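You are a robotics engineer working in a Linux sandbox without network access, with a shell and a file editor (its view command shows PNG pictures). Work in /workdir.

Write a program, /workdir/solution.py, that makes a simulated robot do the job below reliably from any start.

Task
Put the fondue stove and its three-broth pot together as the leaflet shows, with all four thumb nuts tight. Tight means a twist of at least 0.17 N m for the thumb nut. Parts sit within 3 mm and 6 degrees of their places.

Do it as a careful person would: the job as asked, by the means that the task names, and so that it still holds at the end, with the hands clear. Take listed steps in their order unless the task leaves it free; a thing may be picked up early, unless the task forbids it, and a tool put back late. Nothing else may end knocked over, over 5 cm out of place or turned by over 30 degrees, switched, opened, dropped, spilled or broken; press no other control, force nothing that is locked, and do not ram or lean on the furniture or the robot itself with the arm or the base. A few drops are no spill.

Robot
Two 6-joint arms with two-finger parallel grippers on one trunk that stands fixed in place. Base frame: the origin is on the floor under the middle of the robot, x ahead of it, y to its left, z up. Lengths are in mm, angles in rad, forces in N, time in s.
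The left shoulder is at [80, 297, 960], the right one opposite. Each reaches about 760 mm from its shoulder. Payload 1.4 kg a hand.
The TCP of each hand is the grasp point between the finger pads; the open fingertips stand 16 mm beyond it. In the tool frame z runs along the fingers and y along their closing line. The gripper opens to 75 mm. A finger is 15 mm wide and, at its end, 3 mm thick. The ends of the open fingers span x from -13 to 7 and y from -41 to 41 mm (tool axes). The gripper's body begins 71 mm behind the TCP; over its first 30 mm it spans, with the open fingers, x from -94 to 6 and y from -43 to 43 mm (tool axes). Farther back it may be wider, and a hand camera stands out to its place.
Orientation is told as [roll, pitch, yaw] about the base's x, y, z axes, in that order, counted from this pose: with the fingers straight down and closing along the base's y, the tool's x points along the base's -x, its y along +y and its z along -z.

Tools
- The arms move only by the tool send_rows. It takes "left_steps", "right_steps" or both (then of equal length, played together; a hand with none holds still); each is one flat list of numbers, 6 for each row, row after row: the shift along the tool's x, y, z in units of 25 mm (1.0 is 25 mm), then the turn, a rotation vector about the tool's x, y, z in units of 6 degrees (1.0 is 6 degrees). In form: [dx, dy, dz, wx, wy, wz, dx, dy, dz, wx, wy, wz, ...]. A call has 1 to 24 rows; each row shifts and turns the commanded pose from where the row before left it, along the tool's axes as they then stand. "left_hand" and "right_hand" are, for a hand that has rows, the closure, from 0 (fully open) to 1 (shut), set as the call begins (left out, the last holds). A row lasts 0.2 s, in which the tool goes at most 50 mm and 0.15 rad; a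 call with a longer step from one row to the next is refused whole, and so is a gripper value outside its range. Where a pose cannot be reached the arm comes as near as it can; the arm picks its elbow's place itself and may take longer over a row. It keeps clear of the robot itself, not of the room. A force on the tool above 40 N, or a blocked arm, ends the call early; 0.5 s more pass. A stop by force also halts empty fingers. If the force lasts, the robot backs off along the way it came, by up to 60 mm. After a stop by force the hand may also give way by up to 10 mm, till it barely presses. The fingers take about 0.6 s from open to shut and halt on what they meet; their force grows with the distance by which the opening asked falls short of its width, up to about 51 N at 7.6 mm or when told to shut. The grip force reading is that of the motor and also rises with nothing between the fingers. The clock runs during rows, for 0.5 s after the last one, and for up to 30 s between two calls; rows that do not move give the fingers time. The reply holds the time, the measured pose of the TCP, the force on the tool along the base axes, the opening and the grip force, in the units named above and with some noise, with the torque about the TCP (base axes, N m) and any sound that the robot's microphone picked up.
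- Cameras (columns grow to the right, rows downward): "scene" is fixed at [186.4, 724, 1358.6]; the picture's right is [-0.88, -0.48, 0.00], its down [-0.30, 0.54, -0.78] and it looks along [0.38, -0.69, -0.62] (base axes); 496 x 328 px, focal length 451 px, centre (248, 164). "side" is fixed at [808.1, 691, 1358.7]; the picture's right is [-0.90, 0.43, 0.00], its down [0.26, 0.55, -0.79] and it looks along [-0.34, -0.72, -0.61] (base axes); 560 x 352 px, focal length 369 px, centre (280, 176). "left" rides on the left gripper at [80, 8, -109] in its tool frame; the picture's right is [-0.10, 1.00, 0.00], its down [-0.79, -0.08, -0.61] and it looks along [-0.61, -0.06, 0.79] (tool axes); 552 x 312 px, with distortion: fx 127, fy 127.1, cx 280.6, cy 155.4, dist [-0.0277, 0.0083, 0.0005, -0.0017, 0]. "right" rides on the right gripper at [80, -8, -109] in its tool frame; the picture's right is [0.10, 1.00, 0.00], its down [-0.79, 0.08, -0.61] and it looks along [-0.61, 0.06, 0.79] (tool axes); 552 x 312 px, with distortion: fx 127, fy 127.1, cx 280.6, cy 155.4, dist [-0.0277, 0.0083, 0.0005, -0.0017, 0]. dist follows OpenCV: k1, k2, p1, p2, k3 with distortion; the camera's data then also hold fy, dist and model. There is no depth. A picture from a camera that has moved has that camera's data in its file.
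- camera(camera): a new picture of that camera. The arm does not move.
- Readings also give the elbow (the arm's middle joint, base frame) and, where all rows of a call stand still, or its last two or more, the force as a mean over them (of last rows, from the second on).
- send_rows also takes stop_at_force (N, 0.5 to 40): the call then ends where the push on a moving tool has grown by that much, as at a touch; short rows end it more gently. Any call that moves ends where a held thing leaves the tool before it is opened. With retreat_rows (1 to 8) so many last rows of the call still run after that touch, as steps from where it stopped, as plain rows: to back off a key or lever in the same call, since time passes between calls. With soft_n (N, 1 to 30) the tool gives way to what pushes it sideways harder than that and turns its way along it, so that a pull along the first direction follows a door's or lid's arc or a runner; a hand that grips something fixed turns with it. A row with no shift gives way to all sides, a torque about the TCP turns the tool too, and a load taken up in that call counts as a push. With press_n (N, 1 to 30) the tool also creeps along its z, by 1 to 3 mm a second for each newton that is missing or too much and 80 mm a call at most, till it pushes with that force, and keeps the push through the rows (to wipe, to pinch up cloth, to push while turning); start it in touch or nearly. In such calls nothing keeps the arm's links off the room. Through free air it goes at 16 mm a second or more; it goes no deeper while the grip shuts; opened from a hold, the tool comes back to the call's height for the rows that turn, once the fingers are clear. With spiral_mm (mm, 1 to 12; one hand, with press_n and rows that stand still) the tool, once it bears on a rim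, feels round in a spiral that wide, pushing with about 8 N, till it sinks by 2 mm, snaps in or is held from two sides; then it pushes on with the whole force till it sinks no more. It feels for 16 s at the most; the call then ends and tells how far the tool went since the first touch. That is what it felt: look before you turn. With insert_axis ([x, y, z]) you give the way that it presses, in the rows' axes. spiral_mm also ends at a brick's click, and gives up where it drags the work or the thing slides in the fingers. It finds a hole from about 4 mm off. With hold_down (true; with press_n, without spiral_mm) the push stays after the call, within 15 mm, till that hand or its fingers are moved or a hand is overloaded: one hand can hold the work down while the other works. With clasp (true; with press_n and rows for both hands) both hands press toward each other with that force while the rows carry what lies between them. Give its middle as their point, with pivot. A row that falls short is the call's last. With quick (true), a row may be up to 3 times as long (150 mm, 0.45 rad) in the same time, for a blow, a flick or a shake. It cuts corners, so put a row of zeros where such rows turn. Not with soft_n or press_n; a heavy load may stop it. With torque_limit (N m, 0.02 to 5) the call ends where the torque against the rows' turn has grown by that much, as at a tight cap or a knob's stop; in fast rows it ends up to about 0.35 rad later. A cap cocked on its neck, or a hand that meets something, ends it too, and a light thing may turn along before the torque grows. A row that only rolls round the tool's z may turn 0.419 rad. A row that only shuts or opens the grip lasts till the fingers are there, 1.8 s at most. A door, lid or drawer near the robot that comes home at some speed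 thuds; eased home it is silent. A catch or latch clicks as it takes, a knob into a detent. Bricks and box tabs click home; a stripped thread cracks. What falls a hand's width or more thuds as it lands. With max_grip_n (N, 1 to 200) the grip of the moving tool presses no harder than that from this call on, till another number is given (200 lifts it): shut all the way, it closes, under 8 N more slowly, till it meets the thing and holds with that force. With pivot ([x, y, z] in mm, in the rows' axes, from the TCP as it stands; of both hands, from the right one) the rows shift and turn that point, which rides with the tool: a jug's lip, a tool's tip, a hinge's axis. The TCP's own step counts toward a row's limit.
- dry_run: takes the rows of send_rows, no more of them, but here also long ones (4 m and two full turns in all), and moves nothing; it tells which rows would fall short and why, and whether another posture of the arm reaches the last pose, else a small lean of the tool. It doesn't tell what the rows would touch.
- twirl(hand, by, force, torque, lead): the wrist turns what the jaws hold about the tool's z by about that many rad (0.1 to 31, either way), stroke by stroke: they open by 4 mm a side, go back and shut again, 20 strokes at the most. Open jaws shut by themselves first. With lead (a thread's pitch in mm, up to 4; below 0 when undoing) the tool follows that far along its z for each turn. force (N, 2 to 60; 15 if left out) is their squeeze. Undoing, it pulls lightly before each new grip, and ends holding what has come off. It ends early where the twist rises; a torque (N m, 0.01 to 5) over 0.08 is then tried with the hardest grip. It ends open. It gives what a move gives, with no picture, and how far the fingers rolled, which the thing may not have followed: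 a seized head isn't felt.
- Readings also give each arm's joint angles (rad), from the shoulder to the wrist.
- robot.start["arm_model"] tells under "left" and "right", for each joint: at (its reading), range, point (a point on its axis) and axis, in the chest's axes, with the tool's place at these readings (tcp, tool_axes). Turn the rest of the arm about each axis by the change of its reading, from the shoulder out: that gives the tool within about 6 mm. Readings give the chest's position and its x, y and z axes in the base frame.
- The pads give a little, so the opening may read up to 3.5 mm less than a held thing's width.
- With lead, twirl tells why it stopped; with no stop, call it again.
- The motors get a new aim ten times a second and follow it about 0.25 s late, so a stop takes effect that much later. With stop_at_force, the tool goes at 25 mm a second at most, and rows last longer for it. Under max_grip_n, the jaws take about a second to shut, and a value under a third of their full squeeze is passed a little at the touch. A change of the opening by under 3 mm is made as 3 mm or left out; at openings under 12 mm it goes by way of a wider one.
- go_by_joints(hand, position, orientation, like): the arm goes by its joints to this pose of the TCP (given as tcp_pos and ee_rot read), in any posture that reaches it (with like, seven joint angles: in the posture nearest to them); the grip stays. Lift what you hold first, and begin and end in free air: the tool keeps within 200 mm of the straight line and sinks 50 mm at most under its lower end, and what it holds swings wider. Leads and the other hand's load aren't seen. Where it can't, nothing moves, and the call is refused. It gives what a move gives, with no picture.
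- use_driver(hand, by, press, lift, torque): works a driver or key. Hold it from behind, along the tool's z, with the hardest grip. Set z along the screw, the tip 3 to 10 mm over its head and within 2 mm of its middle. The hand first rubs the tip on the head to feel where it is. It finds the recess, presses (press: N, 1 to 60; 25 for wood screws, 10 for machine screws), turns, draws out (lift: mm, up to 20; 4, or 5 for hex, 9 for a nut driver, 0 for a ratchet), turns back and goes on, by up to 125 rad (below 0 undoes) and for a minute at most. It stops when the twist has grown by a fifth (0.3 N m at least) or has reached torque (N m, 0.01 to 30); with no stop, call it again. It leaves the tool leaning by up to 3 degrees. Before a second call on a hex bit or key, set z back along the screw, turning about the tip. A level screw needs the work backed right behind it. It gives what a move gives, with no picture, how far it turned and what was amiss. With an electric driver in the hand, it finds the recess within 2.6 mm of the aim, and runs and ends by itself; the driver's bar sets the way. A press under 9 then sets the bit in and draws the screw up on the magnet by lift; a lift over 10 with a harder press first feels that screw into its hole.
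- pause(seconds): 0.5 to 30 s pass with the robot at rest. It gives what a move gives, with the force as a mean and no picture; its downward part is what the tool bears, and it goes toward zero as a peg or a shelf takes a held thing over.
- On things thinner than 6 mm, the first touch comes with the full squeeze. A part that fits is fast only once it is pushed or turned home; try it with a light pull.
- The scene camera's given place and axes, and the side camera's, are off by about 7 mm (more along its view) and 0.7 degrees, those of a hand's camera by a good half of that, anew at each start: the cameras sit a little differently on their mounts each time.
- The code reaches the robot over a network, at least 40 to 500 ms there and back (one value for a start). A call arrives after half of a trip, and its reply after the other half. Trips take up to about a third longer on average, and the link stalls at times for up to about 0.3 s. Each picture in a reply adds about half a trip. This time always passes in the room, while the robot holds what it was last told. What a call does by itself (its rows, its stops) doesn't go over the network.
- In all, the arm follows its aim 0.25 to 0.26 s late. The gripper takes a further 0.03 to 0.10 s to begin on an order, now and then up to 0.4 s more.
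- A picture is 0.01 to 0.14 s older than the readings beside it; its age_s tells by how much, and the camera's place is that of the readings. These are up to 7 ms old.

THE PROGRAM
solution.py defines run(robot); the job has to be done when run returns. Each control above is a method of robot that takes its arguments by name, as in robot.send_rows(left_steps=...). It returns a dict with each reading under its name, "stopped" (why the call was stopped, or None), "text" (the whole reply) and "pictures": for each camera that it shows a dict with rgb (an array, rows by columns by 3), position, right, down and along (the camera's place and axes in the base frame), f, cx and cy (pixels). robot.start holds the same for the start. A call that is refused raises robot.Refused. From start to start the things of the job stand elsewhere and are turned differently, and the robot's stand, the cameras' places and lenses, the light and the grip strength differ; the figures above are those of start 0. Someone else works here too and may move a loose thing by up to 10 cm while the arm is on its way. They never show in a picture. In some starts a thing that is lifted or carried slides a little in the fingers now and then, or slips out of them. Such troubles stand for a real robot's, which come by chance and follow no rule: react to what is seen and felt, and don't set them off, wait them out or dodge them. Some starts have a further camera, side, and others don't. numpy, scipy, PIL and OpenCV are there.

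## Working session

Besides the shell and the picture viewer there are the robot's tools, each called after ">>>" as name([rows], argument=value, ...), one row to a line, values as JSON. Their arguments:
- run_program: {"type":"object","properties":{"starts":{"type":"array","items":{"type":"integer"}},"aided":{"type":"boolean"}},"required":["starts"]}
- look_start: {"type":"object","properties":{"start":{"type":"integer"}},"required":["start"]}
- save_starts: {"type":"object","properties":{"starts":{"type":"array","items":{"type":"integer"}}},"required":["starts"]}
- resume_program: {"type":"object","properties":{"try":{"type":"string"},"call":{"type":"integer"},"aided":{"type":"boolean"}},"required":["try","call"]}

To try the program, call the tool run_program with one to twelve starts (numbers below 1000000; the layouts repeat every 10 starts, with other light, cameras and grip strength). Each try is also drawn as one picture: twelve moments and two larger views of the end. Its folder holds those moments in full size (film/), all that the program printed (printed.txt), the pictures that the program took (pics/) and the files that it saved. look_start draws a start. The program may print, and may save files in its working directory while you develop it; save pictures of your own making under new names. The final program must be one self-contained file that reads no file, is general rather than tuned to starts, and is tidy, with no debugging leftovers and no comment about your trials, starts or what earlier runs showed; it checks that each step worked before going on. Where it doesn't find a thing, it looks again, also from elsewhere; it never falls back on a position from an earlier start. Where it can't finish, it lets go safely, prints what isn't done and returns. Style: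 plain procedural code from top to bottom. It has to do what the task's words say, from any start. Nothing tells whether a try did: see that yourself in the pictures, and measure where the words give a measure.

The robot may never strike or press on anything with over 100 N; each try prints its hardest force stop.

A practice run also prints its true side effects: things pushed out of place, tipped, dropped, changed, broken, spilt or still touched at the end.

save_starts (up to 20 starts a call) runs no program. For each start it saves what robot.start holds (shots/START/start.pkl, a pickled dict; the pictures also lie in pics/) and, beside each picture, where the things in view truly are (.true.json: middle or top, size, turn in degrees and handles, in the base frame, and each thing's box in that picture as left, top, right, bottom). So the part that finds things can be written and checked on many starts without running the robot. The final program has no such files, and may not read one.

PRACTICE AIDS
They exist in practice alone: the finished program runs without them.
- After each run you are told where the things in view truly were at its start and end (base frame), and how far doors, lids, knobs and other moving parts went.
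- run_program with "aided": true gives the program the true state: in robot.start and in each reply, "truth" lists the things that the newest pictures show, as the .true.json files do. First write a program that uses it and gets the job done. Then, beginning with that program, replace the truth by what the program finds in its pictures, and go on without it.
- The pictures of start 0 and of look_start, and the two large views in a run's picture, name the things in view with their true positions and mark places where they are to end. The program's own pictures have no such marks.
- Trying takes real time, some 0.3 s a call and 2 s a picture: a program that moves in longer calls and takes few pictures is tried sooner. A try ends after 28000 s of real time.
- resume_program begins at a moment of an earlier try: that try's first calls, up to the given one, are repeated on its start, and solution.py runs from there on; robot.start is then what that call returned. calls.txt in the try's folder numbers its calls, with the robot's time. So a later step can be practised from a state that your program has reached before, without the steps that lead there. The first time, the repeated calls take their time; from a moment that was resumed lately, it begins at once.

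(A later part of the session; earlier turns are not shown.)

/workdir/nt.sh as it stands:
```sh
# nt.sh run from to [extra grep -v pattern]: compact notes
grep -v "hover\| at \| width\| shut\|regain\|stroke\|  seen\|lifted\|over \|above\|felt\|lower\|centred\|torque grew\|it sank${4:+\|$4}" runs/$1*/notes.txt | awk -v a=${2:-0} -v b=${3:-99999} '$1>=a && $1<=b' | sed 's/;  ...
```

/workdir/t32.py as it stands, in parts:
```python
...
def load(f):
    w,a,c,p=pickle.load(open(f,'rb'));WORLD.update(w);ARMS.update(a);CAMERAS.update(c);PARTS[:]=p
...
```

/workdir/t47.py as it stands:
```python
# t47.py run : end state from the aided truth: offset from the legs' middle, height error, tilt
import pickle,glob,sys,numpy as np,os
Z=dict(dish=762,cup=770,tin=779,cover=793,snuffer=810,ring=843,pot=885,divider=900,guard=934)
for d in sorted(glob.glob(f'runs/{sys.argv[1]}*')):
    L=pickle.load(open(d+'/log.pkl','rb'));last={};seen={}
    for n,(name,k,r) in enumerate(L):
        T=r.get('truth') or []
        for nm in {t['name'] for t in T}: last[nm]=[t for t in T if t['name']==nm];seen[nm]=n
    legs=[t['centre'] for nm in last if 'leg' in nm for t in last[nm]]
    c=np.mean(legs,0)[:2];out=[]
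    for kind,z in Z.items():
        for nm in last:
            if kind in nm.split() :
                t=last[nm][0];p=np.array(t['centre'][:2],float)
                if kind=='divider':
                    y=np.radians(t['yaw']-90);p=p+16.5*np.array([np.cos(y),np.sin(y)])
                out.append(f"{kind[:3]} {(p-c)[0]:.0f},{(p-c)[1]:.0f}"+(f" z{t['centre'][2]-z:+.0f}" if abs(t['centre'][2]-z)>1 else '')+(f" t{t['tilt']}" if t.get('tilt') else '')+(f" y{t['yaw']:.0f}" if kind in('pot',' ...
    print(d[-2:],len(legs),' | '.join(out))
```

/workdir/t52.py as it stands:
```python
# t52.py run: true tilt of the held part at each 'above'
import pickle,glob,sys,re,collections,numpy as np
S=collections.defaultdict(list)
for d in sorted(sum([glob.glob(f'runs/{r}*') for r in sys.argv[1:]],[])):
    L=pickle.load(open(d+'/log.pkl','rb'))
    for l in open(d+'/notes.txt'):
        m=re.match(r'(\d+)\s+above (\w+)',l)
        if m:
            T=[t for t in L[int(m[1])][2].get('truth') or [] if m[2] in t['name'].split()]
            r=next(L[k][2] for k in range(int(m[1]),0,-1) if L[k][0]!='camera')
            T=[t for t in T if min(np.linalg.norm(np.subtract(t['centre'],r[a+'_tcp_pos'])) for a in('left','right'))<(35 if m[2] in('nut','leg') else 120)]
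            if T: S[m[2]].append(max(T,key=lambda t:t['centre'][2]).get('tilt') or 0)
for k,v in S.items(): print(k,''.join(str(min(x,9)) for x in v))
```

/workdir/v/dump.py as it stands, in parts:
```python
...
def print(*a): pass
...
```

```bash
cd /workdir; python3 t47.py 022; python3 st.py 022 | cut -c1-330; python3 t52.py 022
```

```text
70 4 dis 0,-1 | cup 0,0 | tin 0,1 | cov 0,2 | snu -1,2 | rin 0,0 y90 | pot 1,0 y-87 | div 2,0 y32 | gua 2,0
71 4 dis -0,-0 | cup -1,-0 | tin -2,-0 | cov -2,-0 | snu -3,-0 | rin 1,-0 y-94 | pot 101,-232 z-100 y-90 | div -137,-354 z-112 y18 | gua -91,-180 z-183
72 4 dis 0,0 | cup 1,-0 | tin 1,-0 | cov 2,-0 | snu 3,-2 | rin 0,0 y-90 | pot 2,0 y-91 | div 2,1 y150 | gua 2,2
73 4 dis -68,-174 z+4 t22 | cup -150,-418 z-16 | tin 492,-672 z-755 t88 | cov -170,-302 z-43 | snu -136,-78 z-59 | rin 136,-148 z-98 y-85 | pot 152,-606 z-100 y-70 | div -52,-722 z-112 y-1 | gua -52,-548 z-183
74 4 dis 1,1 | cup 2,1 | tin 3,2 | cov 3,2 | snu 3,2 | rin 1,1 y-92 | pot 2,1 y92 | div 0,1 y150 | gua 3,1
75 4 dis -0,-0 | cup -0,-1 | tin 1,-0 | cov 1,-0 | snu 2,-0 | rin -0,-0 y-90 | pot 1,-0 y89 | div 2,-0 y31 | gua 2,-0
76 4 dis 0,-0 | cup 0,0 | tin -1,0 | cov -1,2 | snu -2,2 | rin -1,-0 y-91 | pot 0,0 y89 | div 0,-0 y-90 | gua 0,0
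77 4 dis 0,0 | cup 0,1 | tin 1,1 | cov 0,1 | snu 0,1 | rin 1,0 y-92 | pot 1,0 y-91 | div -1,-0 y27 | gua 1,1
78 4 dis -1,-0 | cup 0,-0 | tin 1,-0 | cov 2,-0 | snu 3,-0 | rin 0,1 y179 | pot 1,1 y-89 | div 2,-1 y30 | gua 2,1
79 4 dis -0,-1 | cup -1,-1 | tin -2,-1 | cov -2,-1 | snu -2,0 | rin 1,-1 y-90 | pot 2,0 y-90 | div 0,-1 y31 | gua 3,0
80 4 dis 1,-0 | cup -0,1 | tin 1,1 | cov -0,1 | snu -0,1 | rin 1,-0 y90 | pot 3,-0 y-90 | div 2,-1 y30 | gua 3,1
83 4 dis 1,0 | cup 1,2 | tin 1,2 | cov 1,2 | snu 1,4 | rin 1,-0 y-90 | pot 101,-236 z-100 y-70 | div -104,-352 z-112 y-1 | gua -104,-178 z-183
dish direct 11 spiral 0 | 
cup direct 11 spiral 0 | 
tin direct 11 spiral 0 | 75@131 p11 L0 L1 L1 ! | 83@154 p9 L2 L2 L3 !
cover direct 11 spiral 0 | 
snuffer direct 4 spiral 2 | 74@220 p0o5 s3o3t3 L2 | 76@147 p1o4 s4o4t3 L2 | 77@177 p0o4 s1o5 p0o5 s0o10 p3 L1 | 79@152 p0o3 s4o6t4 L1 | 80@152 p1o6 p1o6 s4o4 L2
leg direct 37 spiral 6 | 72@257 p1 s30t4 L1
ring direct 11 spiral 0 | 
nut direct 29 spiral 11 | 71@1040 p-0 s12 L1z-4 L1z-4 L1z-5 ! | 71@1075 p6 L2z-3 L1z-4 L1z-4 ! | 71@1111 p-2o3 s8 L2z-4 L1z-4 L1z-5 ! | 71@1146 p5 L1z-4 L1z-5 L1z-5 ! | 71@1178 p7 L1z-4 L1z-5 L1z-5 ! | 71@1211 p7 L1z-4 L1z-4 L0z-5 ! | 71@1244 p6 L2z-3 L2z-4 L1z-5 !
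pot direct 6 spiral 3 | 
divider direct 9 spiral 0 | 
guard direct 6 spiral 2 | 70@1196 p2o4t4 s2o12t9 p3o6 p6 L1
dish 00010001002
cup 00111110110
tin 1221242222224
cover 00010000000
snuffer 04101101210110
leg 1011001000011101101001012110111010010101101
ring 10000100000
nut 0010399999999010010001110100101100001
pot 011411110
divider 011101010
guard 11201111211
```

```bash
cd /workdir; grep -n "slipped" runs/022_start71/notes.txt | cut -c1-60; n=$(grep "slipped" runs/022_start71/notes.txt | head -1 | cut -d' ' -f1); bash nt.sh 022_start71 $((n-12)) $((n+230)) "sunk" | cut -c1-118 | head -64
```

```text
266:629 TROUBLE a part slipped out of the left hand 
276:647 TROUBLE a part slipped out of the left hand 
621  tight 6.02 nut 0.98/36 [67.3 67.1 108.3]
621 park nut [386 115.4] left cost 4.5 tilt 20 
629 STOP  4 (left hand): the held thing left the tool
629 TROUBLE a part slipped out of the left hand 
637   find near nut 0.49 [-1.3 -32] lean 0
637 park nut [386 115.4] left cost 4.5 tilt 20 
647 STOP  6 (left hand): the held thing left the tool
647 TROUBLE a part slipped out of the left hand 
655   find near nut 0.51 [50.7 42.7] lean 0
655 park nut [386 115.4] left cost 4.5 tilt 20 
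678  parked nut 1.00/42 [1.6 -6.1 -0 -0 0 0]
678 fit nut [633.4 -61.2] right cost 3.3 tilt 50 
703  probe nut 0.96/22 [0.8 0.8 -4.6 -0.3 0.9 -0]
707  left nut 0.93/40 [0.4 0.6 1.1 0.5 -0.1 -0.1] base 0.85/35 [564.6 1.7 1.6]
707 tighten right span 60 tilt 45 cost 11.5
```

```bash
cd /workdir; bash nt.sh 022_start71 990 1112 "sunk" | cut -c1-118 | head -30; awk '$1>=1005 && $1<=1070' runs/022_start71/notes.txt | grep "hover\|width\|shut\|lifted\|over\|above" | sed 's/\. / /g' | cut -c1-110; grep "tight\b\|draw" runs/022_start71/notes.txt | cut -c1-100; python3 - <<'E'
import pickle
L=pickle.load(open('/workdir/runs/022_start71/log.pkl','rb'));last=None
for n in range(985,1072):
    T=[(t['centre'],t.get('tilt')) for t in L[n][2].get('truth') or [] if 'nut' in t['name']]
    T=[t for t in T if t[1] or t[0][2]!=854]
    s=str([([int(x) for x in c],t) for c,t in T])
    if T and s!=last and (n<1046 or n%6==0): print(n,s)
    last=s
E
```

```text
1040  tight 6.03 nut 0.89/39 [-67.1 67.1 108.7]
1040 fit nut [498.2 -64.8] left cost 2.1 tilt 45 
1064  probe nut 0.71/23 [1.4 -1 0.1 0 0.4 0.3]
1066  spiral nut 0.65/16 [0.8 -1.5 -11.7 -1.1 1.3 1.3] base 0.88/91 [563.8 2.3 1.2]
1071  left nut 0.77/43 [-0.9 0.8 -3.7 -0 -0.1 1.2] base 0.95/40 [564.2 2.8 1.3]
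1073  left nut 0.69/29 [-0.9 0.5 -4.1 0.1 -0.2 1.2] base 0.92/65 [562.8 3.2 1.3]
1075  left nut 0.77/27 [0.1 0.5 -4.6 0.1 -0.5 1.2] base 0.85/110 [562.7 2.5 1.3]
1075 TROUBLE the nut doesn't sit in its place 
1075 fit nut [497.3 -66] right cost 2.1 tilt 35 
1103  probe nut 0.93/25 [-0.2 -0.1 -5.5 -0.9 1 -0.3]
1107  left nut 0.84/39 [-1.8 -0.7 -3 -0.1 -0.3 -0.4] base 0.99/98 [563.7 3.2 1.6]
1109  left nut 0.98/24 [-0.8 -1.2 -4 -0.1 -0.6 -0.4] base 0.97/72 [563.5 2.9 1.5]
1111  left nut 0.99/25 [-0.6 -0.5 -4.2 0.1 -0.9 -0.4] base 0.98/78 [564 2.7 1.4]
1111 TROUBLE the nut doesn't sit in its place 
1111 fit nut [498.7 -65.9] right cost 2.3 tilt 40 
1042  hover nut 0.87/45 [0.6 -0.4 0.]
1044  hover nut 0.93/38 [-0.3 -0.2 0.]
1047  width 23.3 56.7
1048  shut nut 0.83/29 [1.1 -0.2 -0.4 0.2 0.5 0.1]
1050  lifted nut 0.73/29 [0.8 -0.2 -0.4 0.2 0.5 0.2] 23.3 [0.5, 0.4, -2.6]
1052  over nut 0.75/24 base 0.96/51 [-2.5 -3.8 22.7 0.6 0.2 -0.8]
1054   above nut 0.70/21 [0.6 -0.1 11 0 0 0.1]
17 draw base 649 [602. 8. 740. 0. 0. 0.] [-39. -9. 0.]
39  drawn base 0.88/228 [-36.7 -7.9 1.6] [567.2 1.3 740. -0. 0. 1.]
621  tight 6.02 nut 0.98/36 [67.3 67.1 108.3]
890  tight 6.01 nut 0.93/44 [67.2 -66.9 109.3]
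1040  tight 6.03 nut 0.89/39 [-67.1 67.1 108.7]
1478 TROUBLE a nut doesn't get tight 
1482 TROUBLE a nut doesn't get tight 
1486 TROUBLE a nut doesn't get tight 
1490 TROUBLE a nut doesn't get tight 
1494 TROUBLE a nut doesn't get tight 
1498 TROUBLE a nut doesn't get tight 
1505 TROUBLE a nut doesn't get tight 
985 [([505, 320, 746], 180)]
1050 [([506, 320, 780], 180)]
1056 [([499, -72, 870], 180)]
1062 [([500, -73, 865], 180)]
```

```bash
cd /workdir; ls; wc -l src/*.py
```

```text
calib.py
dev.py
dev_shapes0.py
devba.py
devlog.py
e1.py
e2.py
e3.py
e4.py
e5.py
e6.py
ed.py
exp_lib.py
kin.py
leaf.py
mk.sh
mont.py
nt.sh
pics
rp.py
runs
shots
show.py
solution.py
src
src_v1
src_v2
src_v3
src_v4
src_v5
st.py
start0
t1.py
t10.py
t11.py
t12.py
t13.py
t14.py
t15.py
t16.py
t17.py
t18.py
t19.py
t2.py
t20.py
t21.py
t22.py
t23.py
t24.py
t25.py
t26.py
t27.py
t28.py
t29.py
t3.py
t30.py
t31.py
t32.py
t33.py
t34.py
t35.py
t36.py
t37.py
t38.py
t39.py
t4.py
t40.py
t41.py
t42.py
t43.py
t44.py
t45.py
t46.py
t47.py
t48.py
t49.py
t5.py
t50.py
t51.py
t52.py
t53.py
t54.py
t6.py
t7.py
t8.py
t9.py
txt.py
up.py
v
wd.py
x1.py
x2.py
x3.py
z_run.py
  109 src/a_math.py
   46 src/b0_solids.py
   42 src/b1_shapes.py
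   55 src/b2_kinds.py
  210 src/c_see.py
  227 src/d_arm.py
  205 src/e_track.py
  150 src/f_find.py
  409 src/g_plan.py
  129 src/h_survey.py
  480 src/i_work.py
 2062 total
```

```bash
cd /workdir; cat src/i_work.py
```

```text
# ---------------------------------------------------------------- handling parts


def state(part):
    return f"{part['kind']} {part['support']:.2f}/{part['shown']:.0f}"


def approach(part, arm, grip, opening):
    """Brings the open fingers round a part, guided by the hand's camera."""
    facts, name = GRIPS[part["kind"]], arm["name"]
    WORLD["tried"].append(pose_of(part) @ grip)
    travel(arm, shifted(pose_of(part) @ grip, UP * 45), opening)
    for height in (min(facts["top"] - facts["low"] + 4, 30), 0):
        before = pose_of(part)
        unsettle(part, doubts(4, 0, 0, 4) if height else doubts(1, 0, 0, 1))
        view = look(name, WIDE)
        regain(part, view, doubts(5, 0, 0, 5))
        note(" hover", state(part), gap(pose_of(part), before)[[0, 1, 5]] * [1, 1, 1 / DEG])
        if absent(part):
            rise(arm, 30)
            look_for(part, arm, view)
            check(False, f"the {part['kind']} was not where it had been")
        check(norm(gap(pose_of(part), before) * LEVER) < 40, f"the {part['kind']} has moved")
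        goal = shifted(pose_of(part) @ grip, UP * height)
        check(solve(arm, goal, arm["angles"])[1] < 1, f"the {part['kind']} is out of reach")
        glide({name: [goal]}, pace=10)
        settle(arm, goal, 2 if height else 1.5, 3)
        check(norm(gap(tool(arm), goal)[:3]) < 6, f"the fingers don't get round the {part['kind']}")
    note(" at", err(inv(grip) @ inv(pose_of(part)) @ tool(arm)))


def grasp(part, arm, grip, opening):
    width = GRIPS[part["kind"]]["width"]
    approach(part, arm, grip, opening)
    set_jaws(arm, 0)
    arm["held"] = arm["width"]
    note(" width", arm["width"], WORLD["reply"][arm["name"] + "_grasp_force"])
    check(max(width - 5, 0.4) < arm["width"] < width + 4, f"the grip on the {part['kind']} is not right")


def look_at_load(arm, slide, droop=0.2):
    """Looks how the held part sits; it may have slid down between the pads, swung in them or drooped to one side.

    Only a part that reaches far out of the pads swings much, and only one that is held by its wall droops much."""
    part, pose = arm["load"], tool(arm)
    pivot, fair = upright(*pose[:3, 3], bearing(pose[:3, 1]) - 90 * DEG), max(0.35, 0.72 * part["support"])
    swing = 1.3 * DEG * min(1, (norm(part["offset"][:3, 3]) / 55) ** 2)
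    doubt = np.array([0.3, 0.1, 1, droop * DEG, swing, 0.3 * DEG])
    unsettle(part, slide * doubt, pivot)
    view = look(arm["name"], WIDE if slide > 1 else (4, 3, 2, 2))
    regain(part, view, doubts(3, 4, 6, 4) if "wall" in GRIPS[part["kind"]] else 4.5 * doubt, pivot, fair)
    return view


def check_hold(part):
    check(part["support"] > 0.22 or part["shown"] < 12, f"the {part['kind']} has slid far in the fingers")


def sunk(part):
    """How far a part on the stove has to rise to be free of its seat."""
    seat = SEATS[part["kind"]]
    near = norm(middle_of(part)[:2] - middle_of(PARTS[0])[:2]) < 110
    return near * max(0, TABLE + seat["height"] + seat["entry"] - pose_of(part)[2, 3])


def pick(plan):
    """Takes hold of a part as planned and lifts it."""
    part, arm, grip, slant = plan["part"], plan["arm"], plan["grip"], plan.get("slant", 0)
    if "end" in plan:
        reset(part, pose_of(part) @ plan["end"], doubts(4, 0.1, 0.1, 4))
    grasp(part, arm, inv(pose_of(part)) @ swung(part, grip, slant) @ grip, GRIPS[part["kind"]]["opening"] + 40 * abs(slant))
    pose = swung(part, grip, slant)
    aside = (inv(tool(arm)) @ pose @ grip)[1, 3]
    part["offset"] = inv(pose_of(part["carrier"])) @ shifted(pose, -aside * tool(arm)[:3, 1])
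    unsettle(part, doubts(1 + 5 * abs(slant), 0.2, 0.5, 1 + 3 * lying(part)))
    tips = "wall" in GRIPS[part["kind"]] or on_stove(part)
    view = look(arm["name"], WIDE if lying(part) else (5, 4, 3, 2, 2))
    regain(part, view, doubts(2, tips, 4 * tips, 6), frame(tool(arm)[:3, 3]))
    if not on_stove(part):
        part["came_from"] = pose_of(part)
    hand_over(part, arm)
    arm["load"], part["seat"] = part, None
    note(" shut", state(part), err(part["offset"] @ grip))
    arm["sag_variance"] += (0.3 * DEG) ** 2
    rise(arm, 35 + sunk(part))
    look_at_load(arm, 1.5, 1.5 if "wall" in GRIPS[part["kind"]] else 0.3)
    note(" lifted", state(part), err(part["offset"] @ grip), arm["width"], WORLD["reply"][arm["name"] + "_ft_force"])
    check_hold(part)


def held_at(part, pose, height=0.0):
    """The TCP's pose with the held part so far above a pose."""
    return shifted(pose, UP * height) @ inv(part["offset"])


def sink(arm, place, depth, play):
    """Lowers the held part's foot onto a place in small steps, and on till it is stopped or has gone so deep.

    Below the place it is steered only where it is off by more than the play."""
    foot, owed = pose_of(arm["load"])[:3, 3], 0
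    for _ in range(24):
        aside, height = (place - foot)[:2], foot[2] - place[2]
        if owed > 3.2 + np.clip(height - 2, 0, 2.3) or height < -depth:
            break
        if height > 0:
            due = creep(arm, foot, np.r_[0.7 * aside, -np.clip(height + 1.8 - 4 * max(0, norm(aside) - 0.5), 0, 1.8)])
        else:
            due = creep(arm, foot, np.r_[0.7 * unit(aside) * np.clip(norm(aside) - play, 0, 1.5), -1.8])
        above, foot = foot, pose_of(arm["load"])[:3, 3]
        owed = 0.75 * owed + (foot - above - due)[2]


def let_go(arm, opening):
    """Takes the push off the fingers, opens them and lifts them away."""
    glide({arm["name"]: [shifted(tool(arm), UP * 0.3)]}, free=False)
    if arm["load"]:
        hand_over(arm["load"], None)
    arm["load"] = None
    set_jaws(arm, opening)
    arm["sag_variance"] += (0.3 * DEG) ** 2
    rise(arm, 42)


def set_down(arm, spot):
    """Stands or lays the held part at a spot on the table."""
    part = arm["load"]
    travel(arm, held_at(part, spot, 30))
    look_at_load(arm, 1.5)
    glide({arm["name"]: [held_at(part, spot, 5)]}, pace=10)
    settle(arm, held_at(part, spot, 5), 2.5, 1)
    sink(arm, spot[:3, 3] + 8 * UP, 9, 5)
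    let_go(arm, GRIPS[part["kind"]]["opening"])
    reset(part, shifted(spot, (pose_of(part) - spot)[:3, 3] * [1, 1, 0]), doubts(3, 0.1, 0.1, 3))
    view = look(arm["name"], WIDE)
    regain(part, view, doubts(5, 0, 0, 5))
    note(" parked", state(part), err(inv(spot) @ pose_of(part)))
    if absent(part):
        look_for(part, arm, view)


def hook(plan):
    """Pulls a hollow part nearer with the fingertips behind its wall."""
    part, arm = plan["part"], plan["arm"]
    pull = gap(plan["goal"], pose_of(part))[:3] * [1, 1, 0]
    approach(part, arm, plan["grip"], 3)
    press = -5 * UP * (lean_of(plan["grip"]) < 123 * DEG)
    glide({arm["name"]: [shifted(tool(arm), press), shifted(tool(arm), press + 1.1 * pull)]}, pace=5, free=False)
    glide({arm["name"]: [shifted(tool(arm), 40 * UP - 0.1 * pull)]}, pace=10, free=False)
    set_jaws(arm, 75)
    look_for(part, arm, look(arm["name"], WIDE))


def stretch_at(places):
    """How far the arms have to reach for the farthest rod, with the base at each of the places."""
    reaches = [norm(places[..., None, :2] + CORNERS - arm["points"][0, :2]) for arm in ARMS.values()]
    return 0.8 * np.min(reaches, 0).max(-1) + 0.2 * np.mean(reaches, (0, -1))


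def draw_base():
    """Pulls the base a little nearer by its front rods, if its back rods are hard to reach and the way is free."""
    base, loaded = PARTS[0], list(filter(on_stove, PARTS))
    place, edge = pose_of(base)[:3, 3], apply(pose_of(base), SKINS["base"][SKINS["base"][:, 2] == 0])
    if stretch_at(place) < 635 or WORLD["draws"] > 2:
        return
    shifts = lattice((-42, -30), (0, 30), 3)
    shifts = shifts[norm(shifts) < 43] + (WORLD["first_place"] - place) * [1, 1, 0]
    swept = edge + np.multiply.outer([0.3, 0.65, 1], shifts)[:, :, None]
    room = room_round(swept.reshape(-1, 3), *loaded).reshape(swept.shape[:3]).min((0, 2))
    gains = (stretch_at(place) - stretch_at(place + shifts)) * (room > 7)
    goal, grips = upright(*place + shifts[gains.argmax()]), {}
    for name, side in SIDES.items() if gains.max() > 15 else ():
        holds = shifted(HOLDS["base"], (-67, 67 * side, 0))
        cost = pick_costs(base, holds)[name] + pose_costs(ARMS[name], goal @ holds, 30, known_parts(*loaded), base, 45)
        cost[side * np.sin(COURSES) > -0.3] = np.inf
        if np.isfinite(cost.min()):
            grips[name] = best_of(holds, cost)
    if len(grips) < 2:
        return
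    note("draw base", f"{stretch_at(place):.0f}", err(pose_of(base)), shifts[gains.argmax()])
    WORLD["draws"] += 1
    for name, grip in grips.items():
        grasp(base, ARMS[name], grip, GRIPS["base"]["opening"])
    start = pose_of(base)
    before = {name: tool(arm) for name, arm in ARMS.items()}
    glide({name: [goal @ inv(start) @ pose] for name, pose in before.items()}, pace=4, free=False)
    moved = np.mean([gap(tool(arm), before[name])[:3] for name, arm in ARMS.items()], 0)
    base["offset"] = shifted(start, moved * [1, 1, 0])
    unsettle(base, doubts(4, 0, 0, 2))
    for arm in ARMS.values():
        let_go(arm, GRIPS["base"]["opening"])
        regain(base, look(arm["name"], WIDE), doubts(5, 0, 0, 3))
    note(" drawn", state(base), moved, err(pose_of(base)))


# ---------------------------------------------------------------- putting the stove together

# Where a part is tried in turn, in mm along and across the camera's line of sight.
AIMS = [(0, 0), (2, 0), (-2, 0), (0, 1.5), (0, -1.5), (4, 0), (-4, 0)]


def look_at_stove(arm, doubt):
    """Looks where the base has slid to, and how the held part sits."""
    base, before = PARTS[0], pose_of(PARTS[0])
    unsettle(base, doubts(doubt, 0, 0, doubt / 2.5))
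    view = look_at_load(arm, min(doubt / 2, 1.5)) if arm["load"] else look(arm["name"], WIDE)
    regain(base, view, doubts(5, 0, 0, 3))
    if base["shown"] > 30 and absent(base):
        find_near(base, [view])
        check(base["found"] and norm(gap(pose_of(base), before) * LEVER) < 30, "the base has moved")
    return view


def is_in(part, seat, slack):
    """Whether the foot of a part is all round inside the mouth of its seat, and within so many mm of its axis."""
    off, entry = gap(pose_of(part), place_of(seat)), seat["entry"]
    depth = entry - seat["bevel"] - off[2] - min(entry / 12, 1) * seat["rim"] * norm(off[3:5])
    return norm(off[:2]) < slack and depth > min(3.5, 0.55 * (entry - seat["drop"]))


def astray(part, seat):
    """Whether a part lies too far off or too much aslant for a small spiral to find its seat."""
    off = gap(pose_of(part), place_of(seat))
    return norm(off[:2]) > 5.5 or norm(off[3:5]) > 6 * DEG


def take_as_in(part, seat):
    """Takes in that the foot of a part lies on the axis of its seat."""
    believe(part, place_of(seat), doubts(seat["play"] + 0.5, 1e3, 1e3, 1e3), named(seat["on"])[0])


def where(part, seat):
    return state(part), gap(pose_of(part), shifted(place_of(seat), UP * seat["entry"])) / [1, 1, 1, DEG, DEG, DEG]


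def feed_in(arm, seat, aim):
    """Lowers the held part into the mouth of its seat, feeling round where it meets the rim. Tells whether it went in."""
    part, entry = arm["load"], seat["entry"]
    settle(arm, held_at(part, place_of(seat), entry + 10), 1.3, 3)
    look_at_stove(arm, 1)
    settle(arm, held_at(part, place_of(seat), entry + 9), 1.6, 2)
    sight = bearing(pose_of(part)[:3, 3] - pose_of(CAMERAS[arm["name"]])[:3, 3])
    mouth = place_of(seat)[:3, 3] + rot(UP * sight) @ np.r_[np.multiply(aim, 1 + seat["bevel"] / 3), entry + 1]
    note("  above", *where(part, seat))
    sink(arm, mouth, 1 + min(entry - seat["drop"], 8) + 1.5 * seat["bevel"], seat["play"] + seat["bevel"])
    note("  sunk", *where(part, seat))
    look_at_stove(arm, 1 + seat["bevel"] / 2)
    note(" probe", *where(part, seat))
    if is_in(part, seat, 5.5) or astray(part, seat) or seat["bevel"]:
        return is_in(part, seat, 5.5)
    feel_round(arm)
    note("  felt", *where(part, seat))
    unsettle(PARTS[0], doubts(4, 0, 0, 2))
    if is_in(part, seat, 13):
        take_as_in(part, seat)
    look_at_stove(arm, 2.5)
    note(" spiral", *where(part, seat), state(PARTS[0]), err(pose_of(PARTS[0]))[[0, 1, 5]])
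    return is_in(part, seat, 9)


def lower(arm, seat):
    """Lets the held part down in its seat to just above its place. Tells whether it went without catching."""
    part, rest = arm["load"], seat["drop"]
    for stride in (15 if seat["bevel"] else 45, 45, 45, 45):
        height = gap(pose_of(part), place_of(seat))[2]
        if height < rest + 2:
            break
        take_as_in(part, seat)
        glide({arm["name"]: [held_at(part, place_of(seat), max(rest, height - stride))]}, pace=7, free=False)
        if height > 15:
            look_at_stove(arm, 1.5)
        note("  lower", *where(part, seat), WORLD["reply"][arm["name"] + "_ft_force"])
        if seat["bevel"] and (absent(part) or astray(part, seat)):
            return False
    return True


def centre(arm, seat):
    """Draws the held part in its seat toward the stove's axis."""
    take_as_in(arm["load"], seat)
    for _ in range(2):
        foot = pose_of(arm["load"])[:3, 3]
        shift = apply(pose_of(PARTS[0]), seat["offset"][:3, 3]) + seat["drop"] * UP - foot
        if norm(shift * [1, 1, 0.4]) > 0.7:
            creep(arm, foot, np.clip(shift * [0.8, 0.8, 1], -3, [3, 3, 0]))
    note("  centred", *where(arm["load"], seat))


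def insert(arm, seat):
    """Gets the held part into its seat; where it catches, it is lifted and tried close by. Tells whether it is down."""
    part = arm["load"]
    for aim in AIMS:
        if feed_in(arm, seat, aim) and lower(arm, seat):
            down = gap(pose_of(part), place_of(seat))[2] < seat["drop"] + 5
            if down and KINDS[part["kind"]]["count"] == 1:
                centre(arm, seat)
            return down
        glide({arm["name"]: [shifted(tool(arm), UP * (10 + sunk(part)))]}, pace=5, free=False)
        look_at_stove(arm, 3)
    check(False, f"the {part['kind']} doesn't go into its seat")


def sits(part, seat):
    """Whether a part showed in its seat in the last picture."""
    off = gap(pose_of(part), place_of(seat))
    turn = abs(off[5]) if KINDS[part["kind"]]["period"] else 0
    return (part["shown"] > 4 and part["support"] > 0.35 and norm(off[:2]) < 5 and turn < 4 * DEG
            and abs(off[2]) < 2.8 and norm(off[3:5]) < min(5 * DEG, 2.4 / seat["rim"]))


def put(arm, seat):
    """Carries the held part to its seat, lets it down and makes sure that it sits there."""
    part, base = arm["load"], PARTS[0]
    travel(arm, held_at(part, place_of(seat), seat["entry"] + 18))
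    look_at_stove(arm, 3)
    note(" over", state(part), state(base), err(inv(place_of(seat)) @ pose_of(part)))
    check_hold(part)
    down = insert(arm, seat)
    let_go(arm, GRIPS[part["kind"]]["opening"])
    hand_over(part, base)
    if down:
        unsettle(part, doubts(3, 9, 3, 0))
        believe(part, place_of(seat), doubts(1, 0.1, 0.1, 1e3), base)
    for side in (0, 1, -1):
        unsettle(part, doubts(1, 1.5, 1.5, 2))
        if side:
            go_aside(arm, middle_of(part), side)
        view = look_at_stove(arm, 1.5 + abs(side))
        regain(part, view, doubts(4, 4 if down else 10, 4, 4))
        note(" left", state(part), gap(pose_of(part), place_of(seat)) / [1, 1, 1, DEG, DEG, DEG], state(base), err(pose_of(base))[[0, 1, 5]])
        if sits(part, seat):
            believe(part, place_of(seat), doubts(seat["play"], 0.3, 0.2, 1e3), named(seat["on"])[0])
            part.update(seat=seat, turned=0)
            return
    if absent(part):
        look_for(part, arm, view)
    check(False, f"the {part['kind']} doesn't sit in its place")


def look_at_nut(arm, nut):
    """Looks how far down its rod a nut is, and seeks it if it isn't there."""
    unsettle(nut, doubts(0, 0.5, 0, 0))
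    view = look_at_stove(arm, 2)
    note("  seen", f"{nut['turned']:.1f}", state(nut), err(nut["offset"])[:3], state(PARTS[0]), err(pose_of(PARTS[0]))[[0, 1, 5]])
    if absent(nut) and nut["turned"] < 2:
        rise(arm, 40)
        regain(nut, look_at_stove(arm, 3), doubts(1, 2, 1, 0))
        if absent(nut):
            nut["seat"] = None
            look_for(nut, arm, view)
        check(False, "a nut doesn't show on its rod")


def arc(nut, grip, start, end, step):
    """The TCP's poses as it goes clockwise round a nut, from the angle start to end, sinking a little."""
    angles = np.linspace(start, end, int(abs(end - start) / step) + 2)[1:]
    return [turning_pose(nut) @ upright(0, 0, 0.5 - 0.5 * angle, -angle) @ grip for angle in angles]


def tighten(nut):
    """Runs a nut down its thread, stroke by stroke, till its twist stops slow strokes again and again."""
    plan = best_strokes(nut)
    check(np.isfinite(plan["cost"]), "no hand can turn a nut")
    arm, grip, name = plan["arm"], plan["grip"], plan["arm"]["name"]
    note("tighten", name, f"span {plan['span'] / DEG:.0f} tilt {180 - lean_of(grip) / DEG:.0f} cost {plan['cost']:.1f}")
    WORLD["tried"].append(turning_pose(nut) @ grip)
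    travel(arm, shifted(turning_pose(nut) @ grip, UP * 33), 38)
    unseen, angle, stops = np.inf, 0, 0
    while stops < (3 if nut["turned"] > 5.5 else 6):
        check(nut["turned"] < 10, "a nut doesn't get tight")
        if unseen > 100 * DEG or stops:
            look_at_nut(arm, nut)
            unseen = 0
        way_back = arc(nut, grip, angle, 0, 7.5 * DEG)
        glide({name: way_back}, pace=40 if angle else 10)
        settle(arm, way_back[-1], 2, 3)
        check(norm(gap(tool(arm), way_back[-1])[:3]) < 5, "the fingers don't get round a nut")
        set_jaws(arm, 20 if nut["turned"] < 5.5 else 0)
        check(21 < arm["width"] < 29, "the fingers miss a nut")
        before, step = tool(arm), 1.5 if stops else 4 if nut["turned"] > 5.5 else 7
        twist = TWIST if nut["turned"] < 7.5 else SLIPPING_TWIST
        stopped = glide({name: arc(nut, grip, 0, plan["span"], step * DEG)}, pace=40, free=False, torque_limit=twist)
        angle = -gap(tool(arm), before)[5]
        note("  stroke", f"{angle / DEG:.0f}", arm["width"], WORLD["reply"][name + "_grasp_force"], WORLD["reply"][name + "_moment"][2], WORLD["reply"][name + "_ft_force"])
        stops = (stops + 1 if angle < 25 * DEG else 1) if stopped else 0
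        unseen += angle
        nut["turned"] += angle / (2 * np.pi)
        nut["offset"][2, 3] = max(nut["offset"][2, 3] - angle / (2 * np.pi), NUT_DOWN)
        set_jaws(arm, 38)
    rise(arm, 40)
    look_at_nut(arm, nut)
    note(" tight", f"{nut['turned']:.2f}", state(nut), err(nut["offset"])[:3])
    check(nut["offset"][2, 3] < NUT_DOWN + 2.5, "a nut is stuck on its thread")


def at_hand(seat):
    """The parts that could still go into a seat."""
    return [part for part in named(seat["kind"]) if part["found"] and not part["seat"]]


def advance(seat):
    """Does the next thing toward filling a seat: fits a part, or first makes that possible."""
    parts = at_hand(seat)
    parts = [part for part in parts if on_stove(part)] or [part for part in parts if not lying(part)] or parts
    check(parts, f"no {seat['kind']} is to be seen")
    plan = best_move(parts, seat)
    if plan["cost"] > 14:
        plan = cheapest([plan, best_clearing(parts, seat)])
    check(np.isfinite(plan["cost"]), f"no grip takes the {seat['kind']} to its place")
    note(plan["move"], plan["part"]["kind"], plan["goal"][:2, 3], plan["arm"]["name"], f"cost {plan['cost']:.1f} tilt {180 - lean_of(plan['grip']) / DEG:.0f}", f"slant {plan['slant'] / DEG:.0f}" if "slant" in plan else "")
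    if plan["move"] == "hook":
        hook(plan)
    elif plan["move"] == "park":
        pick(plan)
        set_down(plan["arm"], plan["goal"])
    else:
        seat["offset"] = inv(pose_of(PARTS[0])) @ frame(apply(pose_of(PARTS[0]), seat["offset"][:3, 3]), plan["goal"][:3, :3])
        pick(plan)
        put(plan["arm"], seat)


def free_hands():
    """Puts down what is still held, looks for what has slipped out, and takes the fingers away from the parts."""
    for arm in ARMS.values():
        part = arm["load"]
        if holding(arm):
            rise(arm, 45 + sunk(part))
            set_down(arm, best_parking(arm))
        elif part:
            hand_over(part, None)
            arm["load"], part["found"] = None, False
            rise(arm, 40)
            set_jaws(arm, 75)
            look_for(part, arm, look(arm["name"], WIDE))
        elif arm["opening"] < 75 and tool(arm)[2, 3] < TABLE + 240:
            let_go(arm, max(arm["opening"], min(arm["width"] + 16, 75)))


def filled_by(seat):
    return next((part for part in PARTS if part["seat"] is seat and part["found"]), None)


def fill(seat):
    """Gets a seat filled, and a nut tight, in spite of mishaps. Tells whether that worked."""
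    calm, vain_searches = True, 0
    for _ in range(14):
        try:
            if not calm:
                free_hands()
            review()
            search()
            calm, vain_searches = True, vain_searches + bool(missing(seat["kind"]))
            if vain_searches > 4 and not at_hand(seat) and not filled_by(seat):
                break
            if not any(leg["seat"] for leg in named("leg")):
                draw_base()
            if not filled_by(seat):
                advance(seat)
            if filled_by(seat):
                if seat["kind"] == "nut":
                    tighten(filled_by(seat))
                WORLD["tried"].clear()
                return True
        except Exception as trouble:
            print(f"Trouble with the {seat['kind']}: {trouble}")
            note("TROUBLE", trouble, "" if isinstance(trouble, RuntimeError) else _tb.format_exc()[-600:])
            calm = False
    return False


def list_seats():
    return [{"bevel": 0, "drop": 0.08 * facts["entry"], **facts, "kind": kind, "done": False, "offset": upright(*spot, facts["height"], facts.get("yaw", 0))}
            for kind, facts in SEATS.items() for spot in (CORNERS if KINDS[kind]["count"] > 1 else [(0, 0)])]


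def assemble():
    for seat in WORLD["seats"]:
        seat["done"] = seat["done"] or fill(seat)
        if not seat["done"]:
            break
```

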